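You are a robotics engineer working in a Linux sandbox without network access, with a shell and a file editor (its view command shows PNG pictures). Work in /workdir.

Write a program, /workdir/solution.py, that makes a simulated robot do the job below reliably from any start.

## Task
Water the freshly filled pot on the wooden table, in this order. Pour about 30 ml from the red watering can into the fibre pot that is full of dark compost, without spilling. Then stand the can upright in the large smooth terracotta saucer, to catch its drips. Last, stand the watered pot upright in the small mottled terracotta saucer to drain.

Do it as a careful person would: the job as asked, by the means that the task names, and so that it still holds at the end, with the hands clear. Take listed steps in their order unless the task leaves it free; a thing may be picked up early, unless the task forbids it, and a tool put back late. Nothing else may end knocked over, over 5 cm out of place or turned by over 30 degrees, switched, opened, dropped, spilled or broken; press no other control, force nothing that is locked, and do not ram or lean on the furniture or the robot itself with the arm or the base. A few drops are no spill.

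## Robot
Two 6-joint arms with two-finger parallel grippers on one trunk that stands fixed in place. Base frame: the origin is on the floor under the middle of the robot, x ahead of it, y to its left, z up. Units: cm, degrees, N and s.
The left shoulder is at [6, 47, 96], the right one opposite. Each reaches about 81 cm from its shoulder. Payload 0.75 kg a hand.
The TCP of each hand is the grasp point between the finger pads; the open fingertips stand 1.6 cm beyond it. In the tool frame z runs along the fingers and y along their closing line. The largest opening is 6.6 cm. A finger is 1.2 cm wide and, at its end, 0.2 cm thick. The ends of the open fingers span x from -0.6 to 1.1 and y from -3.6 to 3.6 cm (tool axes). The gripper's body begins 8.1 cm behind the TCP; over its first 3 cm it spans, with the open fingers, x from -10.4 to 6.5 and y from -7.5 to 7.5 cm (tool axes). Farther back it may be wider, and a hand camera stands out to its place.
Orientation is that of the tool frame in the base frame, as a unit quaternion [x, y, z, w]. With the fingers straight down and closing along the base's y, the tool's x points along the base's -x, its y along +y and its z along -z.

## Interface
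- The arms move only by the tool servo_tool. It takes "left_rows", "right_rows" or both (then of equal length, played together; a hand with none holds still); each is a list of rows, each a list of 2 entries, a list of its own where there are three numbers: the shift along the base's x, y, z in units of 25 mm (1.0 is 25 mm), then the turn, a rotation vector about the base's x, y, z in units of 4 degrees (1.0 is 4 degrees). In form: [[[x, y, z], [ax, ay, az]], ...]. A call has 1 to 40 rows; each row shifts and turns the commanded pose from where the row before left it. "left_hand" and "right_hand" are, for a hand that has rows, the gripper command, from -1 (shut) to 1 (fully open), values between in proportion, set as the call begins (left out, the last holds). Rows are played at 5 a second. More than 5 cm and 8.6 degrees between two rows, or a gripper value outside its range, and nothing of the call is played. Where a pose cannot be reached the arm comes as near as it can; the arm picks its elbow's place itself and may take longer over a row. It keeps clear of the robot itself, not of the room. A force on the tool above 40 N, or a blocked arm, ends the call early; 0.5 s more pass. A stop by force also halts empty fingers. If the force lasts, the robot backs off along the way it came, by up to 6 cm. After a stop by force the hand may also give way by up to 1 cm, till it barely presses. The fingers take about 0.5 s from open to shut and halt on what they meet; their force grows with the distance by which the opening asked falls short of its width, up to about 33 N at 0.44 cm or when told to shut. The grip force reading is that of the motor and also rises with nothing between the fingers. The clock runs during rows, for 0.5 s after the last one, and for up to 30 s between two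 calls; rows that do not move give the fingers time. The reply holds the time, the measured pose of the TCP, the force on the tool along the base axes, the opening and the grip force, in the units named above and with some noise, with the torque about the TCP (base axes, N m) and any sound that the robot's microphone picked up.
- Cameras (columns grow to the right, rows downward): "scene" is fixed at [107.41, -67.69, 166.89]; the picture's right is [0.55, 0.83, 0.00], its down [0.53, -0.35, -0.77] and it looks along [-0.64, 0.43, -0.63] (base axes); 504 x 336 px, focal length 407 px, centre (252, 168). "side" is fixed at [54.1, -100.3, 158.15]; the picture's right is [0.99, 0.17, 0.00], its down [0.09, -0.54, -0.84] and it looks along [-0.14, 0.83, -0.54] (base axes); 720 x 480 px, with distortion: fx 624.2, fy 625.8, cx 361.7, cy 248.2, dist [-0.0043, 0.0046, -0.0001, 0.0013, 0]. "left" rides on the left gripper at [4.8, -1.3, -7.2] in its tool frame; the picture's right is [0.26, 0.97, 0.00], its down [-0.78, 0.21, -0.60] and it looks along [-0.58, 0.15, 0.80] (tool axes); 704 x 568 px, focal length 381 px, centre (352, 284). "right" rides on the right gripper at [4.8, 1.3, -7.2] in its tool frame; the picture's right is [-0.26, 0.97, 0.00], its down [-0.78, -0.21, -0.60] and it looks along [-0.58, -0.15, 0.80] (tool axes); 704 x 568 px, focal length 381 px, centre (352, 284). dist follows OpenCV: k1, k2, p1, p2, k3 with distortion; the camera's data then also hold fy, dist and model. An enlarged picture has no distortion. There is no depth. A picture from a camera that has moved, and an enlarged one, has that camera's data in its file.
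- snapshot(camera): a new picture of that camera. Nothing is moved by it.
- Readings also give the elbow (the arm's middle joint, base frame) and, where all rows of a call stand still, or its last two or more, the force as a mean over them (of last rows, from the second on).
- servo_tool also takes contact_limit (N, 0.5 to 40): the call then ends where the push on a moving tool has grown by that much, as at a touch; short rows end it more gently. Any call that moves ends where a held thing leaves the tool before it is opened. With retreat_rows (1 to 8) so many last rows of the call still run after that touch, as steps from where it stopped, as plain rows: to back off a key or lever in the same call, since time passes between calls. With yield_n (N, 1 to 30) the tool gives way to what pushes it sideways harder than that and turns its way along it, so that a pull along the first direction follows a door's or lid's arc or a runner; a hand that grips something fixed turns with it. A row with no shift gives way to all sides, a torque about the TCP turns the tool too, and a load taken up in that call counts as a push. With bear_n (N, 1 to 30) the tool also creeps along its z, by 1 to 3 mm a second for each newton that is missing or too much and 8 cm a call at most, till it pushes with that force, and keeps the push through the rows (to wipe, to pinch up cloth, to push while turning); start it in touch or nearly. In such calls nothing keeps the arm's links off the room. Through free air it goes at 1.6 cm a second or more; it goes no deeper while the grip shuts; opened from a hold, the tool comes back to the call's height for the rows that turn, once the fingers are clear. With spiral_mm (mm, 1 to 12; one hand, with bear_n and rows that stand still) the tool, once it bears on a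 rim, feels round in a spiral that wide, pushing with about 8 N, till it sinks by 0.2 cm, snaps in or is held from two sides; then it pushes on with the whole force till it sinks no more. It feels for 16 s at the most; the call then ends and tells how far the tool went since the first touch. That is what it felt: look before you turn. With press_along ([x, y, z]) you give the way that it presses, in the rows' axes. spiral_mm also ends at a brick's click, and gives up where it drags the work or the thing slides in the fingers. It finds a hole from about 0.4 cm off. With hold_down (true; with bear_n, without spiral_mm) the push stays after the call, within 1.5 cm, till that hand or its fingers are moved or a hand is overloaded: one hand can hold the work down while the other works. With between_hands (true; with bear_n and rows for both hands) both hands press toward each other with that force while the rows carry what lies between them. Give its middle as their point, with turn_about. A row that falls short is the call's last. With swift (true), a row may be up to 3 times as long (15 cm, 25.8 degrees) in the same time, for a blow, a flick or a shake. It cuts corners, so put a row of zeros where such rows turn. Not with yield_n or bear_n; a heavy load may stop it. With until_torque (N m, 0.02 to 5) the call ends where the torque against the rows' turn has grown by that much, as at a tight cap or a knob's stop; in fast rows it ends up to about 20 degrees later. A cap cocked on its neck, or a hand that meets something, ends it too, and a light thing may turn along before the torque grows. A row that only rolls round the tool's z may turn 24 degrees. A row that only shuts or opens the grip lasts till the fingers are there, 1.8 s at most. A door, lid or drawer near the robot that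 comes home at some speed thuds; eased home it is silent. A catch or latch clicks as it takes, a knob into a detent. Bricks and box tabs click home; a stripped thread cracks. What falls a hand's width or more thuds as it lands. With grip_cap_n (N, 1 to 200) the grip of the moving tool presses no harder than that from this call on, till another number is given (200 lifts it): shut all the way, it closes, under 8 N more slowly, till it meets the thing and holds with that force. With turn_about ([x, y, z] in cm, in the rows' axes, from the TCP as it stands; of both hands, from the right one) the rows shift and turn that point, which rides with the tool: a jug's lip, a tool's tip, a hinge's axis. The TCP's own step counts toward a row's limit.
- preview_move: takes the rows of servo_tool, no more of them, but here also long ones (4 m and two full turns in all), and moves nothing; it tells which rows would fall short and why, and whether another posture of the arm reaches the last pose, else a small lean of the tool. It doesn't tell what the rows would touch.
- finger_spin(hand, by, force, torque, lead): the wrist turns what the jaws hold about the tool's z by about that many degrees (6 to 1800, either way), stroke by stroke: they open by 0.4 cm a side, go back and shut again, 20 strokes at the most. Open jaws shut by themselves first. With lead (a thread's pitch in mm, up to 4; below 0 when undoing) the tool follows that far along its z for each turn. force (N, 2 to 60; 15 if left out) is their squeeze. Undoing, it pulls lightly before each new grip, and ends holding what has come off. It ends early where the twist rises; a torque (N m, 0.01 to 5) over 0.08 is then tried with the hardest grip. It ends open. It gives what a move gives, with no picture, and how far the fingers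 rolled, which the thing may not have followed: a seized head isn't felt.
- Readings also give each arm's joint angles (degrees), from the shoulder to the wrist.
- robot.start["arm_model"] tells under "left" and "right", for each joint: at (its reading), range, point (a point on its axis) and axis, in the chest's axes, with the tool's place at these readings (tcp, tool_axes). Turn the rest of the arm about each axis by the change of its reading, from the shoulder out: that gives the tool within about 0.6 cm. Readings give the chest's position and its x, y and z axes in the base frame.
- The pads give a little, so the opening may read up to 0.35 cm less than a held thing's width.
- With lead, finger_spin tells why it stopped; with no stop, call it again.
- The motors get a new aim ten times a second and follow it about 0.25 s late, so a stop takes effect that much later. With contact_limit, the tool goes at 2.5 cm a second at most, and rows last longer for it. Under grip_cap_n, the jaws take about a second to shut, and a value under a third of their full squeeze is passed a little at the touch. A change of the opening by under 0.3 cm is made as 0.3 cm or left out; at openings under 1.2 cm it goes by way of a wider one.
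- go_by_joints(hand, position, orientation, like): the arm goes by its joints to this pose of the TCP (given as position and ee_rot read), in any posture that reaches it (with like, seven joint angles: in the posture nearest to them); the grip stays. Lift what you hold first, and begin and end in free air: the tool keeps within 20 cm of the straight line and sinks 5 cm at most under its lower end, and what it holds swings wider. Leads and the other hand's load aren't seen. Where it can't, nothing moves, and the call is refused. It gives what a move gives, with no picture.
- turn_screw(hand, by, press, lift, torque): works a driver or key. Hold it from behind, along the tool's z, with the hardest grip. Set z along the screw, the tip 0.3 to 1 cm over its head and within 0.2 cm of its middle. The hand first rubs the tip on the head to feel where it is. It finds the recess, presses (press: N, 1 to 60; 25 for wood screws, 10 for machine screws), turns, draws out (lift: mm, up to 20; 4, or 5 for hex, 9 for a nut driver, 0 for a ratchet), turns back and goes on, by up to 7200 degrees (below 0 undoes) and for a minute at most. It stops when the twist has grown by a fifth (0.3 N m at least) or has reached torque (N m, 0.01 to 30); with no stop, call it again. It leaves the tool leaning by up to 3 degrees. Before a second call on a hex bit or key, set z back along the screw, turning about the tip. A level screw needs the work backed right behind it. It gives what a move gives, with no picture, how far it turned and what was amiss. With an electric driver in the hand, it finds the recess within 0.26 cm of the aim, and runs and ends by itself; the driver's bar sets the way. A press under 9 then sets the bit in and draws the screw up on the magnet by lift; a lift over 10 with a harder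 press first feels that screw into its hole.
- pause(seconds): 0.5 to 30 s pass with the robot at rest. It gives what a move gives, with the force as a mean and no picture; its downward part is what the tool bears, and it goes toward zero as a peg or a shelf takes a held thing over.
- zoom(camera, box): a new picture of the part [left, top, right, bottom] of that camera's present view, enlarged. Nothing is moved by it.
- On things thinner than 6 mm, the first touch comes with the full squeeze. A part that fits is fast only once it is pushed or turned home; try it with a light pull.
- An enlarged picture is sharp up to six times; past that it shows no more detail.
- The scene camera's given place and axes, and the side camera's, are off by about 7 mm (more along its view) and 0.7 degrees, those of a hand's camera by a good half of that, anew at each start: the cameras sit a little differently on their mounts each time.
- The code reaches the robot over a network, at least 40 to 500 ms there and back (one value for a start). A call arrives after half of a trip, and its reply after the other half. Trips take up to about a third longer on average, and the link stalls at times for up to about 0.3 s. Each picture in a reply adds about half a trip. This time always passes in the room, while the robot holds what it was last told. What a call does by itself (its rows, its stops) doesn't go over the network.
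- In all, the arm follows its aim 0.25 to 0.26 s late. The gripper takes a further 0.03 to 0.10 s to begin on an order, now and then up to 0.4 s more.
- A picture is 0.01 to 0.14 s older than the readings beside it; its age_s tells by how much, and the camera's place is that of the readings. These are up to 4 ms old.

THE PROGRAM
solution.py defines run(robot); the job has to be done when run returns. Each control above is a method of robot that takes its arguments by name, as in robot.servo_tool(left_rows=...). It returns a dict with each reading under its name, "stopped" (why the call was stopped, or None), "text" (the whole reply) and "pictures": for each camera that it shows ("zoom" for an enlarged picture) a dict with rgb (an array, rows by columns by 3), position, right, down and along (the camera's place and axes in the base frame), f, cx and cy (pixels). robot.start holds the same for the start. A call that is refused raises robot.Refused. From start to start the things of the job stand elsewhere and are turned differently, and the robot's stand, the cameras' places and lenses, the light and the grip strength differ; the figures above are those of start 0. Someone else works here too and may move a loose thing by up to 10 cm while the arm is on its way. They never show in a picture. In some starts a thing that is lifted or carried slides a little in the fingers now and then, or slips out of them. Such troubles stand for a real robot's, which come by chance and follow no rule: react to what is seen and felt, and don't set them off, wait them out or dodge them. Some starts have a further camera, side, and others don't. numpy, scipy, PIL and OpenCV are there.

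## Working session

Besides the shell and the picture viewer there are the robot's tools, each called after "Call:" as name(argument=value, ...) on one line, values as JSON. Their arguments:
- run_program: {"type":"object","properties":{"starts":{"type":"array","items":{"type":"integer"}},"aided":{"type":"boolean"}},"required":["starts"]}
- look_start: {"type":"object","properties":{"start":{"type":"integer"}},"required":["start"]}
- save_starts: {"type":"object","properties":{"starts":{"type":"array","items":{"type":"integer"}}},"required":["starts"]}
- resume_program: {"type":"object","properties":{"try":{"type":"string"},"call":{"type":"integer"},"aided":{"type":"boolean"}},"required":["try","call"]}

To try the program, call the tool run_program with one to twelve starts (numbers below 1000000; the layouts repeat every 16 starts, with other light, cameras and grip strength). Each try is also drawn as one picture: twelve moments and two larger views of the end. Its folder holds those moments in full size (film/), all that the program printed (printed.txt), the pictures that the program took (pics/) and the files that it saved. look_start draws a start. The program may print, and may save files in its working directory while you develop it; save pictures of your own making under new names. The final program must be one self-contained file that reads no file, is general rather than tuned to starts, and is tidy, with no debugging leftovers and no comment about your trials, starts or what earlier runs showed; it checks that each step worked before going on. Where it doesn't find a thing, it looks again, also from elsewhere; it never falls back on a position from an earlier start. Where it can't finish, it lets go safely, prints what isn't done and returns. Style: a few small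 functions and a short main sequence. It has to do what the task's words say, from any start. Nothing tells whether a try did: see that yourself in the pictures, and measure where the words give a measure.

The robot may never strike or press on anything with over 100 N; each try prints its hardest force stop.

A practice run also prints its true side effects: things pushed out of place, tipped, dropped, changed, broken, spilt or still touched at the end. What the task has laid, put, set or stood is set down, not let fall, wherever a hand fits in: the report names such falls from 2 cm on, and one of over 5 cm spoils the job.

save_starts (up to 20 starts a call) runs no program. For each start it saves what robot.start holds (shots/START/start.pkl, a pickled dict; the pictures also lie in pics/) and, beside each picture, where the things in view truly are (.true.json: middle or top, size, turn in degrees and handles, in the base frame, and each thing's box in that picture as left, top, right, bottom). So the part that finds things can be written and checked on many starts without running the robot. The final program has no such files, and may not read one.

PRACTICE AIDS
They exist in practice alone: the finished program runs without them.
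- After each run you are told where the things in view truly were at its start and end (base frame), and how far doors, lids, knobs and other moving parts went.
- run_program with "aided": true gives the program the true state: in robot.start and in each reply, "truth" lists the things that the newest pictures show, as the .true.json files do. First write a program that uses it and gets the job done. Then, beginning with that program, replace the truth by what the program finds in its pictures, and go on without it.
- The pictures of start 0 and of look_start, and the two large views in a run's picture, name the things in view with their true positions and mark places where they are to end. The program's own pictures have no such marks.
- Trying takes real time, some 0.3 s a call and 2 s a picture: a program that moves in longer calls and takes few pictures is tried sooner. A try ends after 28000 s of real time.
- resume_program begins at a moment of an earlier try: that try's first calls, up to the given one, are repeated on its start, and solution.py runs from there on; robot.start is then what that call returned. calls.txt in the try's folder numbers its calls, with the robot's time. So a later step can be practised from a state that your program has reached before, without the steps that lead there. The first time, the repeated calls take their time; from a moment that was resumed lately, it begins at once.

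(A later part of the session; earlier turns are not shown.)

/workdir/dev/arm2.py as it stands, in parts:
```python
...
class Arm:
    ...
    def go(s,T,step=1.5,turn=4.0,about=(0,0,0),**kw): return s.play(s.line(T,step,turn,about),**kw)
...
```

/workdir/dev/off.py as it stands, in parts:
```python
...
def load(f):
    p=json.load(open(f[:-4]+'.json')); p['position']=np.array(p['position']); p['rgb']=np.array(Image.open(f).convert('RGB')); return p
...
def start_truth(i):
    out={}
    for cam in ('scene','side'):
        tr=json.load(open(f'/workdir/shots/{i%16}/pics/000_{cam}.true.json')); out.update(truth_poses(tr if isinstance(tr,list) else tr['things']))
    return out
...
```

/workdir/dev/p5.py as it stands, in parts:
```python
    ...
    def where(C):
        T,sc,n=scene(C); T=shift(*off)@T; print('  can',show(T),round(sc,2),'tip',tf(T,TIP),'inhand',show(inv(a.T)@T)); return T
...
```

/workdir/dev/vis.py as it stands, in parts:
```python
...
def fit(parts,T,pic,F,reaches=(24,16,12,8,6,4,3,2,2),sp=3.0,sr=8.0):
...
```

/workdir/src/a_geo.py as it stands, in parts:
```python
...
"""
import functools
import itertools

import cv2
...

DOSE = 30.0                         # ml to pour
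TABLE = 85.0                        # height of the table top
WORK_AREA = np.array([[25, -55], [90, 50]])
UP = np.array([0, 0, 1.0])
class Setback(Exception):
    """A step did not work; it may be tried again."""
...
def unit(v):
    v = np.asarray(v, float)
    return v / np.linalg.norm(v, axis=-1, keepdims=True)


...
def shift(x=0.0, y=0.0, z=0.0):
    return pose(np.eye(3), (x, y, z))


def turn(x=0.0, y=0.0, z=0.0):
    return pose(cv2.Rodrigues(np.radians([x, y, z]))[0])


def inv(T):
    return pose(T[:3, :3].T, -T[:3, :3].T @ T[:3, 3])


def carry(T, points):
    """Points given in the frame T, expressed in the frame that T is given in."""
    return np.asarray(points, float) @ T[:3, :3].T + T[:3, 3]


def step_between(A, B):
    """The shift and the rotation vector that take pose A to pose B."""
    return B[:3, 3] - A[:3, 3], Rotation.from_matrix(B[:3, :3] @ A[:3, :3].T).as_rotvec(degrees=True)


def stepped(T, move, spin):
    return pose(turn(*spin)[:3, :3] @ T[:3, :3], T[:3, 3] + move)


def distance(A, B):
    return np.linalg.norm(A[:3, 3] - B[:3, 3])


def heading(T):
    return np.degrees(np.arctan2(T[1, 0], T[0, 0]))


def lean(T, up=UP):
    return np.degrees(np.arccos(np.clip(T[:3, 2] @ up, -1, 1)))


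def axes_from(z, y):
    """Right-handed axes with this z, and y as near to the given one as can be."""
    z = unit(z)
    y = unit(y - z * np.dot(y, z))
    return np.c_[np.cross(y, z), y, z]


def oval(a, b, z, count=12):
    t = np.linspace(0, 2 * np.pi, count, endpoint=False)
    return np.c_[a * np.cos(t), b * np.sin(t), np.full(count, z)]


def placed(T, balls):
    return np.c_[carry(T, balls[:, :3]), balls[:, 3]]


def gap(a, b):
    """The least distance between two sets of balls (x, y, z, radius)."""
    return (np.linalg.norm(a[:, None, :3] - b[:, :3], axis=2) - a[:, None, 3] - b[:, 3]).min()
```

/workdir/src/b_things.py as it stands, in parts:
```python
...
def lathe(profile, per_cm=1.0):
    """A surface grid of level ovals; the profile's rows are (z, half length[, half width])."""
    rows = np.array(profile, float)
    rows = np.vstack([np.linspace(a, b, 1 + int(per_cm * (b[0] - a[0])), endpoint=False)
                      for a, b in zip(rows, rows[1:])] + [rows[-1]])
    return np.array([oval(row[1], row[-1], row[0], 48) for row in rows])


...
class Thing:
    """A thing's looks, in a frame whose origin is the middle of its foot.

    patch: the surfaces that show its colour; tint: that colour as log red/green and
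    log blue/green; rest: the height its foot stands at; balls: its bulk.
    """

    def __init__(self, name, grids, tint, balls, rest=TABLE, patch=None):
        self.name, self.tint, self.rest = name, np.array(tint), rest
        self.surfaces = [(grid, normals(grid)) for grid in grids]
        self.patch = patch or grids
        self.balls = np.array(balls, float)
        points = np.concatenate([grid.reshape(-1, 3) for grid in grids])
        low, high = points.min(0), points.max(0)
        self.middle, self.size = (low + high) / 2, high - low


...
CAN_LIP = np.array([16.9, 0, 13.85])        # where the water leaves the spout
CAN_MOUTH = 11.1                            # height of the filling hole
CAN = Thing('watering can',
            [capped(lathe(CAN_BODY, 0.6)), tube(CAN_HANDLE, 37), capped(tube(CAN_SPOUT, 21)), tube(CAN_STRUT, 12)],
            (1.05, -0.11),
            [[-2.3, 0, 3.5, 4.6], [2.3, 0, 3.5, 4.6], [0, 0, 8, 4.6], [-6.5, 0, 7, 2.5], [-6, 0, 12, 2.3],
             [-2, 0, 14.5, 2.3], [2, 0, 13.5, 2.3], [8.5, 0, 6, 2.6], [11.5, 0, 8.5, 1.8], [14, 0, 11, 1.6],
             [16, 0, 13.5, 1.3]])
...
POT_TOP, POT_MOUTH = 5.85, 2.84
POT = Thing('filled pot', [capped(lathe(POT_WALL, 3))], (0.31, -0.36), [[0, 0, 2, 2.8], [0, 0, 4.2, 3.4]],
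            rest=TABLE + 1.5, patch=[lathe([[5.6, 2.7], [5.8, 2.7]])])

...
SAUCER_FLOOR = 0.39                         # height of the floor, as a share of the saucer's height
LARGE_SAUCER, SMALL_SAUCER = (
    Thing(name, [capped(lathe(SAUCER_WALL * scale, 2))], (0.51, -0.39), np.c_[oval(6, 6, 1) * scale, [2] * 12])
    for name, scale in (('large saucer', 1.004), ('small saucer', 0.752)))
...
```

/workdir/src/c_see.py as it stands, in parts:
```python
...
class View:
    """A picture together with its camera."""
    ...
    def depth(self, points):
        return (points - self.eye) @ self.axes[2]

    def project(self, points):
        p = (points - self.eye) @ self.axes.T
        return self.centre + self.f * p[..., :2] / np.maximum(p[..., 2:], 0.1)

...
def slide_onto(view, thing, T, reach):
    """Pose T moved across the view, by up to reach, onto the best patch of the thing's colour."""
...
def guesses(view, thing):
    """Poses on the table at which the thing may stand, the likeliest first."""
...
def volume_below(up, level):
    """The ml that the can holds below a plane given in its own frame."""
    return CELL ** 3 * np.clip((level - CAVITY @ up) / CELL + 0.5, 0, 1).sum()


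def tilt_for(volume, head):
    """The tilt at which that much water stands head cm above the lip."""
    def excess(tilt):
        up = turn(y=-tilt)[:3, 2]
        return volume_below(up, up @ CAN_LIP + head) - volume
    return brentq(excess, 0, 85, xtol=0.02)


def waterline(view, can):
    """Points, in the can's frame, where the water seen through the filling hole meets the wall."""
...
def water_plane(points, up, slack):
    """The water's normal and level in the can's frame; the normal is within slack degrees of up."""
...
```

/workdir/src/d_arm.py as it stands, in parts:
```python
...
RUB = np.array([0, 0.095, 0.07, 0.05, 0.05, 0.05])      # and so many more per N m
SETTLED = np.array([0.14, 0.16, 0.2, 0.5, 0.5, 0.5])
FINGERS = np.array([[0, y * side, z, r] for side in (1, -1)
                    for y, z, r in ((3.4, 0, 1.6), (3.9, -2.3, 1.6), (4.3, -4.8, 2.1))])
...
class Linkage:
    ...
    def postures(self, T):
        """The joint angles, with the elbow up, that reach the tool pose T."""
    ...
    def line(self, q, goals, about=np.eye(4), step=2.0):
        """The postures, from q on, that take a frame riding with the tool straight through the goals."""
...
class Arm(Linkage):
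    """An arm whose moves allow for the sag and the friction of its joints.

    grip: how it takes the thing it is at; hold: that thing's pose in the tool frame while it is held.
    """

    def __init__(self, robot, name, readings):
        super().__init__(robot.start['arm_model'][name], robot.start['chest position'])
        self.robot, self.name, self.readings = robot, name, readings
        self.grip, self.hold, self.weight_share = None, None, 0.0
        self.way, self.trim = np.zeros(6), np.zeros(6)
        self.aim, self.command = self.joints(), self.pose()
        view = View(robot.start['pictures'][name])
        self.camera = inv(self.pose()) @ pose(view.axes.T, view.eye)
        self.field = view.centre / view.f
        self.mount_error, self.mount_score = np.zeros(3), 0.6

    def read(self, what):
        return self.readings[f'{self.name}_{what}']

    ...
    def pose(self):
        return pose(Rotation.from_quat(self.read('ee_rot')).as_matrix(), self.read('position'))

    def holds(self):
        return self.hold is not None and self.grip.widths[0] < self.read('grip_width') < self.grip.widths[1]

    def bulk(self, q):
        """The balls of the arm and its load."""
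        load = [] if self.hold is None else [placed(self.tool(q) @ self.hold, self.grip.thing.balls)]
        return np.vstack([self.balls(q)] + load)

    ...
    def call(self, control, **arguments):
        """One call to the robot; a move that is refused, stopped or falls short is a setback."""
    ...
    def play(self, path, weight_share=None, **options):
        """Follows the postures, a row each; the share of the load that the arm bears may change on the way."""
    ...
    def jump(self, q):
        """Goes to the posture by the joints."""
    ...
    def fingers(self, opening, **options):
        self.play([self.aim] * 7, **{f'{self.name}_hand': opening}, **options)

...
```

```bash
cd /workdir; cat > src/e_plan.py <<'E'
# ---------------------------------------------------------------- planning

Grip = collections.namedtuple('Grip', 'thing grasps opening force widths mass lift')
CAN_GRIP = Grip(CAN, [(shift(-2.9, 0, 15.8) @ turn(y=-16) @ turn(z=skew) @ pose(axes_from([0, side, 0], UP * side)),
                       abs(skew) / 50) for side in (1, -1) for skew in (0, -20, 20)],
                opening=0.15, force=200, widths=(0.35, 1.6), mass=0.35, lift=5.0)
POT_GRIP = Grip(POT, [(turn(z=angle) @ shift(-0.4, 0, 3.1) @ turn(y=132), abs(angle) / 100)
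                      for angle in range(-75, 76, 15)],
                opening=1.0, force=8, widths=(3.8, 6.3), mass=0.08, lift=3.5)
APPROACH = [(13, 5), (11, 0), (5.5, 0), (-0.3, 0)]      # how far behind and above the grasp the hand halts
POUR_TILTS = (15, 25, 42)                               # safe with any filling, about at rest, the steepest


def pouring(tilt):
    """The can, tilted so far with its lip over the pot, in the pot's frame."""
    T = turn(y=tilt) @ shift(*-CAN_LIP)
    return shift(-1.1, 0, max(POT_TOP + 2.6, 2.2 - carry(T, [5.9, 0, 0])[2])) @ T


def clearance(job, arm, path, spare=()):
    """How far the arm stays from the other arm and from the things on the table, except those to spare."""
    other = job.other(arm)
    held = [each.grip.thing for each in (arm, other) if each.hold is not None]
    obstacles = np.vstack([other.bulk(other.aim)] + [placed(job.places[thing], thing.balls) for thing in (CAN, POT)
                                                     if thing not in held + list(spare)])
    return min(gap(arm.bulk(q), obstacles) for q in path)


def headroom(balls):
    """How far the balls stay above the clutter, which is low in the work area and may be tall beside it."""
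    x, y, z, r = balls.T
    beside = (x + r > WORK_AREA[0, 0] + 8) & ((y - r < WORK_AREA[0, 1] - 15) | (y + r > WORK_AREA[1, 1] + 2))
    return (z - r - TABLE - np.where(beside, 22, 4)).min()


def path_cost(job, arm, path, spare=()):
    """Low for a short and easy path with room around it."""
    room = clearance(job, arm, path[::2] + path[-1:], spare)
    strain = max(arm.strain(q) for q in path)
    if room < 2.5 or strain > 1.5:
        raise Setback('there is no clear path')
    return strain + 2 / room + abs(path[-1] - path[0]).max() / 200


def ranked(options, plan):
    """The plans that can be made of the options, the cheapest first; a plan is (cost, ...)."""
    plans = []
    for option in options:
        with contextlib.suppress(Setback):
            plans.append(plan(option))
    if not plans:
        raise Setback('no way was found for the arm')
    return sorted(plans, key=lambda item: item[0])


def arc(A, B, centre):
    """Poses from A to B that keep their distance from the centre."""
    a, b = (complex(*(T[:2, 3] - centre[:2])) for T in (A, B))
    move, spin = step_between(A, B)
    for share in (0.25, 0.5, 0.75, 1):
        T, place = stepped(A, move * share, spin * share), a * (b / a) ** share
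        T[:2, 3] = centre[:2] + [place.real, place.imag]
        yield T


def plan_pour(job, arm, q, hold):
    """The cost, the pot's frame turned to the way of pouring, and the path that brings the can there."""
    def plan(angle):
        pot = job.places[POT] @ turn(z=angle)
        path = arm.line(q, arc(arm.tool(q) @ hold, pot @ shift(z=2) @ pouring(0) @ arm.bias, pot[:3, 3]), hold)
        tilts = arm.line(path[-1], [pot @ pouring(tilt) @ arm.bias for tilt in POUR_TILTS], hold)
        return path_cost(job, arm, path + tilts, [CAN, POT]) + len(path) / 60, pot, path
    return ranked(range(0, 360, 10), plan)[0]


def plan_grasp(job, arm, grip):
    """The tool's pose in the thing's frame, and the posture that the approach begins in."""
    place = job.places[grip.thing]

    def stops(grasp):
        return [place @ shift(z=up) @ grasp @ shift(z=-back) for back, up in APPROACH]

    def plan(option):
        grasp, cost, q = option
        path = arm.line(q, stops(grasp)[1:] + [place @ shift(z=grip.lift) @ grasp])
        cost += path_cost(job, arm, path, [grip.thing]) + abs(q[[3, 5]]).max() / 300
        if grip.thing is CAN and job.poured < DOSE - DOSE_SLACK:
            cost += plan_pour(job, arm, path[-1], inv(grasp))[0]
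        return cost, grasp, q
    arm.bias = np.eye(4)
    return ranked([(grasp, cost, q) for grasp, cost in grip.grasps for q in arm.postures(stops(grasp)[0])], plan)[0][1:]


def plan_seat(job, arm, place, short):
    """The load's pose when stood at the place, and the path that brings it above and so much short of there."""
    thing, start = arm.grip.thing, arm.tool(arm.aim) @ arm.hold
    centre = job.places[POT if thing is CAN else CAN][:3, 3]
    kept_free = placed(job.places[POT], np.array([[-6, 0, 8, 6]]))

    def plan(angle):
        seat = shift(*place) @ turn(z=heading(start) + angle)
        over = shift(z=thing.rest - place[2] + arm.grip.lift) @ seat @ arm.bias
        away = over @ inv(arm.hold) @ shift(z=-10) @ arm.hold
        path = arm.line(arm.aim, arc(start, stepped(over, -short * unit((away - over)[:3, 3] * [-1, -1, 0]), [0] * 3), centre), arm.hold)
        down = arm.line(path[-1], [over, seat @ arm.bias], arm.hold)
        cost = path_cost(job, arm, path + down + arm.line(down[-1], [away], arm.hold), [POT])
        if thing is CAN:
            across = unit((place - job.other(arm).shoulder) * [1, 1, 0]) @ seat[:3, 0]
            return cost + across ** 2 + 5 / max(gap(placed(seat, CAN.balls), kept_free), 0.1), seat, path
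        return cost + abs(angle) / 60, seat, path
    return ranked(range(-180, 180, 15), plan)[0][1:]


def hidden_share(eye, points, balls):
    """The share of the points that the balls hide, or nearly hide, from the eye."""
    rays, centres = points - eye, balls[:, :3] - eye
    reach = np.clip(unit(rays) @ centres.T, 0, np.linalg.norm(rays, axis=1)[:, None])
    miss = np.linalg.norm(unit(rays)[:, None] * reach[..., None] - centres, axis=2) - balls[:, 3]
    return np.clip(1 - miss.min(1), 0, 1).mean()


def plan_view(job, arm, points, frame, direction, spread, keep_off):
    """Postures that show the points, the best first, and keep off the given balls.

    The camera is to lie from the frame's origin in about this direction, or in its mirror image in y.
    """
    dice, views = np.random.default_rng(job.setbacks), []
    for _ in range(4000):
        noise, length = dice.normal(size=3), dice.uniform(19, 45)
        eye = carry(frame, unit(unit(direction) * [1, dice.choice([1, -1]), 1] + noise * spread) * length)
        axes = axes_from(unit(points - eye).mean(0), dice.normal(size=3)) @ turn(*dice.normal((-6, 0), (8, 5)))[:3, :3]
        tool = pose(axes, eye) @ inv(arm.camera)
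        for q in arm.postures(tool):
            if arm.strain(q) > 1.5:
                continue
            seen = (points - eye) @ axes
            outside = np.any(abs(seen[:, :2] / seen[:, 2:]) > arm.field - 0.15, axis=1).mean()
            hidden = hidden_share(eye, points, np.vstack([placed(tool, FINGERS), job.other(arm).balls(job.other(arm).aim)]))
            balls = arm.balls(q)
            room = min(gap(balls, keep_off), headroom(balls))
            if room > 4.5:
                views.append((0.3 * noise @ noise + length / 12 + 8 * (outside + hidden) + 5 / room
                              + abs(q - arm.aim).max() / 150, q))
    return [q for _, q in sorted(views, key=lambda view: view[0])[:8]]


def plan_travel(job, arm, goal):
    """Postures that lead the free arm to the goal through clear space, no more than 40 degrees apart."""
    def between(postures, step):
        return [q for a, b in zip([arm.aim] + postures, postures)
                for q in np.linspace(a, b, 2 + int(abs(b - a).max() / step))[1:]]

    def room(q):
        return min(clearance(job, arm, [q]), headroom(arm.balls(q)))
    first, last = (np.r_[q[0], TUCKED, q[3:]] for q in (arm.aim, goal))
    needed = min(3.5, room(arm.aim) - 0.5, room(goal) - 0.5)
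    for way in ([], [first], [last], [first, last], [first, arm.parked, last]):
        if all(room(q) > needed for q in between(way + [goal], 3)):
            return between(way + [goal], 40)
    raise Setback(f'there is no clear way for the {arm.name} arm')


E
cat > src/f_job.py <<'E'
# ---------------------------------------------------------------- finding things

class Job:
    """The two arms, where the things stand, and how far the work has come."""

    def __init__(self, robot):
        readings = dict(robot.start)
        self.robot, self.places, self.poured, self.setbacks = robot, {}, 0.0, 0
        self.left, self.right = Arm(robot, 'left', readings), Arm(robot, 'right', readings)

    def other(self, arm):
        return self.left if arm is self.right else self.right


def locate(view, thing, guess, reach=7):
    """The thing's pose in a hand's view, near the guess."""
    slack = (2, 2, 2, 6, 6, 6)
    T, score = max((fit(view, thing, T, slack) for T in (guess, slide_onto(view, thing, guess, reach))),
                   key=lambda result: result[1])
    T, score = fit(view, thing, T, slack)
    if score < thing.sure:
        raise Setback(f'the {thing.name} does not show where it should')
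    return T


def enlarged(job, camera, view, thing, T):
    """A view of that camera that the thing about fills."""
    middle, size = carry(T, thing.middle), np.array(view.shape[::-1])
    half = size / size[1] * min(view.f * (0.6 * thing.size[0] + 3) / view.depth(middle), size[1] / 2)
    centre = np.clip(view.project(middle), half, size - half)
    box = np.clip(np.r_[centre - half, centre + half], 0, np.r_[size, size])
    return View(job.robot.zoom(camera=camera, box=box.tolist())['pictures']['zoom'])


def outlooks(job):
    """Views of the table: from the fixed cameras, then from a free hand at several places."""
    for camera in job.robot.start['pictures']:
        if camera not in ('left', 'right'):
            yield camera, View(job.robot.snapshot(camera=camera)['pictures'][camera]), (3, 3, 0.3, 0.7, 0.7, 20)
    for arm, y in ((job.left, 10), (job.right, -20), (job.left, -15), (job.right, 5), (job.left, 30)):
        if arm.hold is None:
            spot = shift(WORK_AREA[:, 0].mean() - 5, y, TABLE)
            with contextlib.suppress(Setback):
                watch(job, arm, carry(spot, oval(20, 20, 0)), spot, (-0.3, 0, 1), 0.2)
                yield arm.name, arm.look(), (3, 3, 2, 5, 5, 20)
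            travel(job, arm, arm.parked)


def find(job, thing):
    """Looks for the thing till it is found, and notes where it stands."""
    for camera, view, slack in outlooks(job):
        found = [fit(enlarged(job, camera, view, thing, T), thing, T, slack) for T in guesses(view, thing)]
        T, score = max(found, key=lambda result: result[1], default=(None, 0))
        if score > thing.sure:
            job.places[thing] = shift(*T[:2, 3], thing.rest) @ turn(z=heading(T) if thing is CAN else 0)
            return job.places[thing]
    raise Setback(f'the {thing.name} was not found')


# ---------------------------------------------------------------- handling things

def travel(job, arm, goal):
    if abs(goal - arm.aim).max() > 1:
        for q in plan_travel(job, arm, goal):
            arm.jump(q)


def watch(job, arm, points, frame, direction, spread, sweep=()):
    """Brings the free arm's camera to a view of the points, clear of the other arm's coming postures."""
    other = job.other(arm)
    keep_off = np.vstack([other.bulk(q) for q in [other.aim, *sweep[::2]]])
    for q in plan_view(job, arm, points, frame, direction, spread, keep_off):
        with contextlib.suppress(Setback):
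            return travel(job, arm, q)
    raise Setback(f'the {arm.name} camera has no view of the work')


def load_pose(arm):
    if not arm.holds():
        raise Setback(f'the {arm.grip.thing.name} is not in the hand')
    return arm.pose() @ arm.hold


def pick(job, arm, grip):
    """Closes in on the thing under the hand's camera, takes it and lifts it."""
    thing = grip.thing
    place = find(job, thing)
    travel(job, job.other(arm), job.other(arm).parked)
    grasp, q = plan_grasp(job, arm, grip)
    travel(job, arm, q)
    seen = locate(arm.look(), thing, place)
    arm.grip = grip
    for back, up in APPROACH[1:]:
        if back < 0:
            arm.fingers(grip.opening)
        arm.move(seen @ grasp @ shift(z=-back))
        last, seen = seen, locate(arm.look(), thing, seen)
        if distance(seen, place) > 7 or distance(seen, last) > 1 + 0.3 * back:
            raise Setback(f'the {thing.name} has moved')
    arm.fingers(-1, grip_cap_n=grip.force)
    arm.hold, arm.origin = inv(arm.pose()) @ seen, seen
    arm.bias = inv(shift(*seen[:2, 3], thing.rest) @ turn(z=heading(seen))) @ seen
    arm.play(arm.line(arm.aim, [shift(z=0.2) @ load_pose(arm)], arm.hold) * 4, weight_share=1)
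    arm.move(shift(z=grip.lift) @ seen, arm.hold)
    arm.hold = inv(arm.pose()) @ locate(arm.look(), thing, load_pose(arm))


def let_go(arm):
    """Opens the hand and draws it back from the thing."""
    arm.hold = None
    arm.fingers(arm.grip.opening, grip_cap_n=200)
    back = arm.tool(arm.aim) @ shift(z=-9)
    arm.grip = None
    arm.play(arm.line(arm.aim, [back, shift(z=4) @ back], step=1.2))
    arm.fingers(1)


def set_down(arm, seat):
    """Lowers the load onto the seat, lets that take its weight, and lets go."""
    arm.play(arm.line(arm.aim, [shift(z=-0.25) @ seat], arm.hold, step=0.25))
    arm.play([arm.aim] * 6, weight_share=0)
    let_go(arm)


class Sighting:
    """Repeated looks from one place at an arm's load and at the thing that it is brought to."""

    def __init__(self, job, watcher, arm, target):
        self.watcher, self.arm, self.target = watcher, arm, target
        self.offset, self.place, self.seen = np.eye(4), job.places[target], None

    def look(self):
        self.view = self.watcher.look()
        believed = load_pose(self.arm)
        self.load = locate(self.view, self.arm.grip.thing, self.offset @ believed)
        self.offset = self.load @ inv(believed)
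        guess = shift(*(self.load - believed)[:3, 3]) @ self.place if self.seen is None else self.seen
        self.seen = locate(self.view, self.target, guess)

    def aim(self, up=None):
        """The target's frame, turned as the load is, where the arm has to take it to be."""
        axes = axes_from(self.seen[:3, 2] if up is None else up, self.load[:3, 1])
        return inv(self.offset) @ pose(axes, self.seen[:3, 3])


def bring(job, arm, goal):
    """Moves the load a short way to the goal, provided that the other arm is not in the way."""
    if distance(goal, load_pose(arm)) > 11 or clearance(job, arm, arm.line(arm.aim, [goal], arm.hold), [POT]) < 1:
        raise Setback(f'the {arm.grip.thing.name} cannot be brought to its place')
    arm.move(goal, arm.hold, step=0.8)


# ---------------------------------------------------------------- the steps

def gauge(sighting, up=None):
    """The ml in the can, and the vertical as the watching camera has it; once known, that is kept."""
    sighting.look()
    axes, points = sighting.load[:3, :3], waterline(sighting.view, sighting.load)
    if up is None:
        guess = unit(sighting.seen[:3, 2] + sighting.offset[:3, :3] @ load_pose(sighting.arm)[:3, :3] @ inv(sighting.arm.bias)[:3, :3] @ load_pose(sighting.arm)[2, :3])
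        normal, level = water_plane(points, guess @ axes, 4)
    else:
        normal, level = water_plane(points, up @ axes, 0.01)
    return volume_below(normal, level), axes @ normal


def line_up(job, sighting):
    """Brings the can to rest, just short of pouring, with its lip over the pot."""
    arm = job.right
    for _ in range(6):
        volume, up = gauge(sighting)
        goal = sighting.aim(up) @ pouring(tilt_for(volume, 0) - 6)
        off = np.linalg.norm(carry(goal, CAN_LIP) - carry(load_pose(arm), CAN_LIP))
        if off < 0.5 and np.linalg.norm(step_between(goal, load_pose(arm))[1]) < 2:
            return up
        bring(job, arm, shift(z=min(1.0, 0.2 * off)) @ goal if off > 2 else goal)
    raise Setback('the spout does not come to rest over the pot')


def steady_volume(sighting, up):
    volumes = [gauge(sighting, up)[0] for _ in range(2)]
    while abs(volumes[-1] - volumes[-2]) > 1.5 and len(volumes) < 5:
        volumes.append(gauge(sighting, up)[0])
    return np.median(volumes)


def burst(arm, pot, volume, head, seconds):
    """Tilts the can till the water stands head above the lip, holds it there and tilts it back, in one call."""
    onset, tilt = tilt_for(volume, 0), tilt_for(volume, head)
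    tilts = [*np.linspace(onset - 6, tilt, 7), *[tilt] * round(seconds * 5), *np.linspace(tilt, onset - 6, 6)[1:]]
    path = [arm.line(arm.aim, [pot @ pouring(angle)], arm.hold)[-1] for angle in tilts]
    arm.play(path + path[-1:] * 3)


def dose(job, sighting, up):
    """Pours in bursts, reading the waterline after each, till the pot has had its share."""
    arm, volume, head, rate = job.right, steady_volume(sighting, up), 0.85, 6.0
    for _ in range(12):
        if job.poured > DOSE - DOSE_SLACK:
            return
        pot = sighting.aim(up)
        if np.linalg.norm(carry(inv(pot) @ load_pose(arm), CAN_LIP)[:2] - carry(pouring(0), CAN_LIP)[:2]) > 1:
            raise Setback('the spout is no longer over the pot')
        seconds = np.clip(min(DOSE - job.poured, 13) / rate - 0.4, 0, 3)
        before, expected = job.poured, rate * (seconds + 0.4)
        job.poured += expected
        burst(arm, pot, volume, head, seconds)
        left = steady_volume(sighting, up)
        flowed, volume = volume - left, left
        job.poured = before + flowed
        if flowed < 0.3 * expected:
            head += 0.35
        elif flowed > 4:
            rate = flowed / (seconds + 0.4)
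    raise Setback('the water does not flow')


def water_pot(job):
    arm, watcher = job.right, job.left
    if job.poured > DOSE - DOSE_SLACK:
        return
    find(job, POT)
    if arm.hold is None:
        pick(job, arm, CAN_GRIP)
        find(job, POT)
    _, pot, path = plan_pour(job, arm, arm.aim, arm.hold)
    arm.play(path)
    arm.move(pot @ shift(z=2) @ pouring(POUR_TILTS[0]) @ arm.bias, arm.hold)
    resting = pot @ pouring(POUR_TILTS[1])
    points = np.vstack([carry(resting, [*oval(3.7, 2.6, CAN_MOUTH, 8), CAN_LIP, [9, 0, 5.6], [0, 4, 1], [0, -4, 1]]),
                        carry(pot, oval(3, 3, POT_TOP, 4))])
    sweep = arm.line(arm.aim, [pot @ pouring(tilt) @ arm.bias for tilt in POUR_TILTS], arm.hold)
    watch(job, watcher, points, resting @ shift(z=CAN_MOUTH), (0, 0.47, 1), (0.2, 0.06, 0), sweep)
    sighting = Sighting(job, watcher, arm, POT)
    dose(job, sighting, line_up(job, sighting))
    withdraw(job)


def stand(job, arm, grip, saucer):
    """Stands the thing in the saucer and sees that it stands there."""
    thing, floor = grip.thing, shift(z=SAUCER_FLOOR * saucer.size[2])
    if arm.hold is None:
        pick(job, arm, grip)
    watcher, short = (job.other(arm), 0) if thing is CAN else (arm, 6)
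    seat, path = plan_seat(job, arm, (find(job, saucer) @ floor)[:3, 3], short)
    arm.play(path)
    if watcher is not arm:
        points = carry(seat, [*oval(7.5, 7.5, 1.5, 8), *thing.balls[:, :3]])
        away = seat @ inv(arm.hold) @ shift(z=-9)
        watch(job, watcher, points, seat @ shift(z=4), (0, 1, 0.9), (0.3, 0, 0.2),
              arm.line(arm.aim, [seat @ inv(arm.hold), away, shift(z=4) @ away]))
    sighting = Sighting(job, watcher, arm, saucer)
    height = grip.lift - 1
    for _ in range(7):
        sighting.look()
        seat = sighting.aim() @ floor
        off = np.linalg.norm((inv(seat) @ load_pose(arm))[:2, 3])
        if height < 1.5 and off < 0.3:
            break
        height = 1.0 if off < 0.6 else max(height, 2.5)
        bring(job, arm, seat @ shift(z=height))
    else:
        raise Setback(f'the {thing.name} does not come to rest over the {saucer.name}')
    set_down(arm, seat)
    job.places[thing] = job.places[saucer] @ floor @ turn(z=heading(seat))
    view = watcher.look()
    dish = locate(view, saucer, sighting.seen)
    stands = inv(dish @ floor) @ locate(view, thing, sighting.offset @ seat)
    if lean(stands) > 8 or np.linalg.norm(stands[:3, 3]) > 2:
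        raise Setback(f'the {thing.name} does not stand well in the {saucer.name}')
    withdraw(job)


def withdraw(job):
    """Brings a load upright and clear of the table, and the free hands out of the way."""
    job.left.call(job.robot.pause, seconds=0.5)
    for arm in (job.left, job.right):
        if arm.holds():
            T = arm.tool(arm.aim) @ arm.hold
            level = shift(*T[:2, 3], arm.grip.thing.rest + arm.grip.lift) @ turn(z=heading(T)) @ arm.bias
            arm.move(level, arm.hold)
        elif arm.grip:
            let_go(arm)
    for arm in (job.left, job.right):
        if arm.hold is None:
            travel(job, arm, arm.parked)


def put_back(job, arm):
    """Stands the load where it was taken from."""
    centre = job.places[POT if arm.grip.thing is CAN else CAN][:3, 3]
    over = shift(z=arm.grip.lift) @ arm.origin
    arm.play(arm.line(arm.aim, arc(load_pose(arm), over, centre), arm.hold))
    set_down(arm, arm.origin)
    withdraw(job)


def attempt(job, step):
    """Tries the step a few times; tells why it failed, or None."""
    for _ in range(5):
        try:
            return step()
        except Setback as setback:
            trouble = setback
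            job.setbacks += 1
            print(f'Setback: {trouble}.')
            with contextlib.suppress(Setback):
                withdraw(job)
    return trouble


def run(robot):
    job = Job(robot)
    steps = [('watering the pot', lambda: water_pot(job)),
             ('standing the can in the large saucer', lambda: stand(job, job.right, CAN_GRIP, LARGE_SAUCER)),
             ('standing the pot in the small saucer', lambda: stand(job, job.left, POT_GRIP, SMALL_SAUCER))]
    for number, (_, step) in enumerate(steps):
        trouble = attempt(job, step)
        if trouble:
            for arm in (job.left, job.right):
                if arm.holds():
                    attempt(job, lambda: put_back(job, arm))
            print(f'Not done, as {trouble}: ' + ', '.join(name for name, _ in steps[number:]) + '.')
            return
    print(f'Done: {job.poured:.0f} ml poured, and the can and the pot stand in their saucers.')
E
python3 - <<'E'
p='/workdir/src/a_geo.py'; s=open(p).read()
s=s.replace("import functools\nimport itertools\n","import collections\nimport contextlib\nimport functools\n")
s=s.replace("DOSE = 30.0                         # ml to pour\n","DOSE, DOSE_SLACK = 30.0, 2.0        # ml to pour, and how much less will do\n")
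open(p,'w').write(s)
p='/workdir/src/b_things.py'; s=open(p).read()
s=s.replace("balls: its bulk.\n","balls: its bulk;\n    sure: the share of its outline that has to match a picture.\n")
s=s.replace("def __init__(self, name, grids, tint, balls, rest=TABLE, patch=None):\n        self.name, self.tint, self.rest = name, np.array(tint), rest","def __init__(self, name, grids, tint, balls, rest=TABLE, patch=None, sure=0.55):\n        self.name, self.tint, self.rest, self.sure = name, np.array(tint), rest, sure")
s=s.replace("patch=[lathe([[5.6, 2.7], [5.8, 2.7]])])","patch=[lathe([[5.6, 2.7], [5.8, 2.7]])], sure=0.45)")
open(p,'w').write(s)
p='/workdir/src/d_arm.py'; s=open(p).read()
s=s.replace("SETTLED = ","TUCKED = [-10, 75]                                      # shoulder and elbow of an arm that is drawn in\nSETTLED = ")
s=s.replace("""        self.grip, self.hold, self.weight_share = None, None, 0.0
""","""        self.grip, self.hold, self.origin, self.bias, self.weight_share = None, None, None, np.eye(4), 0.0
        inward = -20 * np.sign(self.shoulder[1])
        self.parked = np.array([inward, *TUCKED, 0, 100, 0])
""")
s=s.replace("""while it is held.
""","""while it is held;
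    origin: where it was taken from; bias: how far off level and off the table it stood there by the readings.
""")
open(p,'w').write(s)
E
cat dev/t9.py
```

```text
exec(open('dev/off.py').read())
for i in range(20):
  tr=start_truth(i)
  for cam in ('scene','side'):
    v=View(load(f'shots/{i}/pics/000_{cam}.png')); s=f'{i} {cam:5}'; t0=time.time()
    for th in (CAN,POT,LARGE_SAUCER,SMALL_SAUCER):
        g=guesses(v,th); r=[fit(v,th,T,(3,3,.3,.7,.7,20)) for T in g]
        s+=' | '+' '.join('%.1f(%.2f)'%(distance(T,tr[th]),sc) for T,sc in r)
        if th is CAN and r: s+=' a%.0f'%((heading(max(r,key=lambda x:x[1])[0])-heading(tr[th])+180)%360-180)
    print(s,'%.1fs'%(time.time()-t0))
```

```bash
cd /workdir; python3 - <<'E'
p='/workdir/src/f_job.py'; s=open(p).read()
a=s.index("        guess = unit(sighting.seen[:3, 2] + sighting.offset"); b=s.index("    else:\n        normal, level")
s=s[:a]+"""        by_pot, by_arm = sighting.seen[:3, 2] @ axes, (load_pose(sighting.arm) @ inv(sighting.arm.bias))[2, :3]
        normal, level = water_plane(points, unit(by_pot + by_arm), 4)
"""+s[b:]
open(p,'w').write(s)
p='/workdir/src/e_plan.py'; s=open(p).read()
s=s.replace("""        path = arm.line(arm.aim, arc(start, stepped(over, -short * unit((away - over)[:3, 3] * [-1, -1, 0]), [0] * 3), centre), arm.hold)
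""","""        path = arm.line(arm.aim, arc(start, over @ shift(*-short * ahead), centre), arm.hold)
""")
s=s.replace("""    centre = job.places[POT if thing is CAN else CAN][:3, 3]
    kept_free""","""    centre, ahead = job.places[POT if thing is CAN else CAN][:3, 3], unit(arm.hold[2, :3] * [1, 1, 0])
    kept_free""")
open(p,'w').write(s)
E
cat > dev/fake.py <<'E'
exec(open('dev/off.py').read())
import traceback
class Robot:
    class Refused(Exception): pass
    servo_tool='servo'; go_by_joints='joints'; pause='pause'
W={}; LOG=[]; rng=np.random.default_rng(0)
def call(self,control,**a):
    T=self.tool(self.aim); r=self.readings; n=self.name
    r[n+'_position']=T[:3,3]; r[n+'_ee_rot']=Rotation.from_matrix(T[:3,:3]).as_quat(); r[n+'_joint angles']=np.insert(self.aim*self.sign,2,0)
    if n+'_hand' in a: r[n+'_grip_width']=3.3*(a[n+'_hand']+1) if a[n+'_hand']>-1 else np.mean(self.grip.widths)
    if self.hold is not None: W[self.grip.thing]=T@self.hold
    W['calls']+=1; W['jumps']+=control=='joints'
Arm.call=call; Arm.look=lambda self: None
def locate(view,thing,guess,reach=7): return W[thing]
def find(job,thing):
    T=W[thing]; job.places[thing]=shift(*T[:2,3]+W['err'],thing.rest)@turn(z=heading(T) if thing is CAN else 0); return job.places[thing]
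def gauge(s,up=None): s.look(); return W['V'],UP
_burst=burst
def burst(arm,pot,volume,head,seconds): _burst(arm,pot,volume,head,seconds); W['V']-=5*(seconds+.35)
def wrap(name,fmt):
    f=globals()[name]
    def g(*a,**k):
        t=time.time(); r=f(*a,**k)
        if DEPTH[0]==0 and VERB: print('   ',name,'%.1fs'%(time.time()-t),fmt(a,r))
        return r
    globals()[name]=g
DEPTH=[0]; VERB=len(sys.argv)>2
_pg=plan_grasp
def plan_grasp(*a):
    DEPTH[0]+=1
    try: return _pg(*a)
    finally: DEPTH[0]-=1
wrap('plan_grasp',lambda a,r:f"tool az {np.degrees(np.arctan2(r[0][1,2],r[0][0,2])):.0f} q {r[1].round()}")
wrap('plan_pour',lambda a,r:f"cost {r[0]:.2f} az {heading(r[1]):.0f} q {r[2][-1].round()} n {len(r[2])}")
wrap('plan_seat',lambda a,r:f"az {heading(r[0]):.0f} q {r[1][-1].round()} n {len(r[1])}")
def vf(a,r):
    if not r: return 'none'
    job,arm,pts,frame=a[:4]; e=carry(inv(frame),(arm.tool(r[0])@arm.camera)[:3,3])
    return f"{len(r)} q {r[0].round()} eye {e.round()} d {np.linalg.norm(e):.0f} gap {gap(arm.balls(r[0]),a[6]):.1f}"
wrap('plan_view',vf)
if __name__=='__main__':
  for i in eval(sys.argv[1]):
    r=Robot(); r.start=pickle.load(open(f'shots/{i%16}/start.pkl','rb'))
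    W.clear(); W.update(start_truth(i)); W.update(calls=0,jumps=0,V=rng.uniform(150,400),err=rng.normal(0,1,2))
    if i>=16:
        th=[CAN,POT,LARGE_SAUCER,SMALL_SAUCER][rng.integers(4)]; a=rng.uniform(0,6.28); d=rng.uniform(4,10); W[th]=shift(d*np.cos(a),d*np.sin(a))@W[th]; print(th.name,d*np.cos(a),d*np.sin(a))
    t=time.time(); print(i,end=' ' if not VERB else '\n')
    try: run(r)
    except Exception: traceback.print_exc()
    print('      calls',W['calls'],'jumps',W['jumps'],'%.0fs'%(time.time()-t))
E
python3 dev/fake.py "[3,0]" v
```

```text
3
    plan_grasp 0.7s tool az 90 q [ 52.  14. 112.  65. -60.  27.]
    plan_pour 0.1s cost 2.23 az -40 q [ 65.  51.  47.  64. -17.  11.] n 28
    plan_view 0.9s 8 q [ -19.   10.   63.  -31.   74. -153.] eye [-11.  10.  24.] d 28 gap 5.7
    plan_seat 0.2s az -100 q [ 53.  12. 115.  73. -69.  25.] n 28
    plan_view 1.2s 8 q [-71.   4.  97.  12.  28. -67.] eye [-21. -33.  20.] d 44 gap 7.9
    plan_grasp 0.1s tool az -15 q [-50.  19.  82.  39.  44. -55.]
    plan_seat 0.2s az 30 q [-38.  25.  94.  58.  44. -90.] n 11
Done: 30 ml poured, and the can and the pot stand in their saucers.
      calls 71 jumps 30 4s
0
    plan_grasp 0.5s tool az -90 q [ 55.  31.  85. -95.  80.  42.]
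    plan_pour 0.2s cost 0.89 az 100 q [  43.   34.   77. -120.   39.   52.] n 8
    plan_view 1.3s 8 q [-31.  11.  75. -42.  48. -89.] eye [10. 12. 30.] d 34 gap 7.5
    plan_seat 0.1s az 55 q [ 52.  12. 116. -92.  88.  54.] n 14
    plan_view 1.6s 8 q [-62.  14.  81.  11.  37.  49.] eye [20. 29. 20.] d 41 gap 6.2
    plan_grasp 0.1s tool az 0 q [-53.  20.  81.  46.  56. -72.]
    plan_seat 0.2s az 15 q [-38.  18. 105.  62.  42. -96.] n 11
Done: 30 ml poured, and the can and the pot stand in their saucers.
      calls 67 jumps 26 4s
```

```bash
cd /workdir; cat > dev/t17.py <<'E'
__name__='x'; exec(open('dev/fake.py').read())
for i in eval(sys.argv[1]):
    r=Robot(); r.start=pickle.load(open(f'shots/{i}/start.pkl','rb'))
    W.clear(); W.update(start_truth(i)); W.update(calls=0,jumps=0,V=250,err=np.zeros(2))
    job=Job(r); find(job,POT); pick(job,job.right,CAN_GRIP); arm=job.right; hold=arm.hold; q=arm.aim; print(i,q)
    for angle in range(-90,180,10):
        pot = job.places[POT] @ turn(z=angle)
        try:
            path = arm.line(q, arc(arm.tool(q) @ hold, pot @ shift(z=2) @ pouring(0) @ arm.bias, pot[:3, 3]), hold)
            tilts = arm.line(path[-1], [pot @ pouring(tilt) @ arm.bias for tilt in POUR_TILTS], hold)
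            print(angle,len(path),'room %.1f'%clearance(job,arm,path+tilts,[CAN,POT]),'strain %.2f'%max(map(arm.strain,path+tilts)),path[-1].round(),tilts[-1].round())
        except Setback as e: pass
E
python3 dev/t17.py "[3,6,8,2]"
```

```text
3 [ 38.54  28.87  88.03  60.4  -45.77  23.16]
-40 28 room 14.4 strain 1.37 [ 65.  49.  50.  59. -17.  16.] [ 58.  44.  53.  49. -11.  68.]
-30 27 room 16.2 strain 1.09 [ 62.  39.  69.   5. -18.  69.] [ 55.  38.  65. -24. -14. 139.]
-20 24 room 18.8 strain 1.48 [ 57.  32.  80. -30. -26. 102.] [ 50.  34.  72. -54. -25. 167.]
6 [ 33.41  24.01  96.42  52.49 -43.96  30.84]
-50 31 room 17.1 strain 0.76 [ 65.  49.  49.  72. -26.   4.] [ 58.  42.  58.  64. -21.  53.]
-40 28 room 18.2 strain 0.94 [ 62.  38.  70.  35. -22.  41.] [ 55.  34.  71.  20. -16.  97.]
-30 27 room 20.3 strain 0.73 [ 59.  31.  83.  -3. -24.  77.] [ 51.  29.  79. -26. -20. 140.]
-20 24 room 23.2 strain 1.00 [ 54.  25.  93. -32. -32. 102.] [ 46.  27.  84. -51. -31. 163.]
8 [ 52.22  23.08  97.94  68.23 -58.33  21.26]
-40 28 room 10.2 strain 1.17 [ 76.  53.  42.  80. -26.  -5.] [ 70.  44.  53.  71. -21.  46.]
-30 27 room 12.8 strain 0.99 [ 74.  41.  65.  41. -21.  35.] [ 67.  36.  67.  28. -15.  89.]
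-20 24 room 15.5 strain 0.80 [ 70.  33.  80.   1. -23.  73.] [ 63.  31.  76. -22. -19. 137.]
-10 22 room 17.7 strain 0.93 [ 66.  27.  90. -29. -30. 100.] [ 58.  28.  82. -50. -29. 162.]
2 [ 17.44  24.74  95.19  23.85 -32.19 -94.51]
100 10 room 38.8 strain 1.36 [  36.   17.  106.   42.  -41. -108.] [  44.   20.   95.   58.  -41. -166.]
110 9 room 38.9 strain 0.50 [ 30.  21. 100.  19. -32. -90.] [  38.   21.   93.   39.  -30. -151.]
120 9 room 38.9 strain 0.67 [ 25.  27.  90. -10. -27. -65.] [  33.   24.   88.    9.  -22. -124.]
130 10 room 38.9 strain 0.69 [ 22.  34.  77. -41. -28. -36.] [ 29.  29.  80. -30. -22. -88.]
140 12 room 38.8 strain 0.62 [ 20.  44.  59. -68. -32.  -9.] [ 26.  36.  68. -61. -27. -58.]
150 13 room 38.7 strain 9.96 [ 20.  64.  22. -96. -41.  23.] [ 25.  46.  50. -82. -36. -36.]
```

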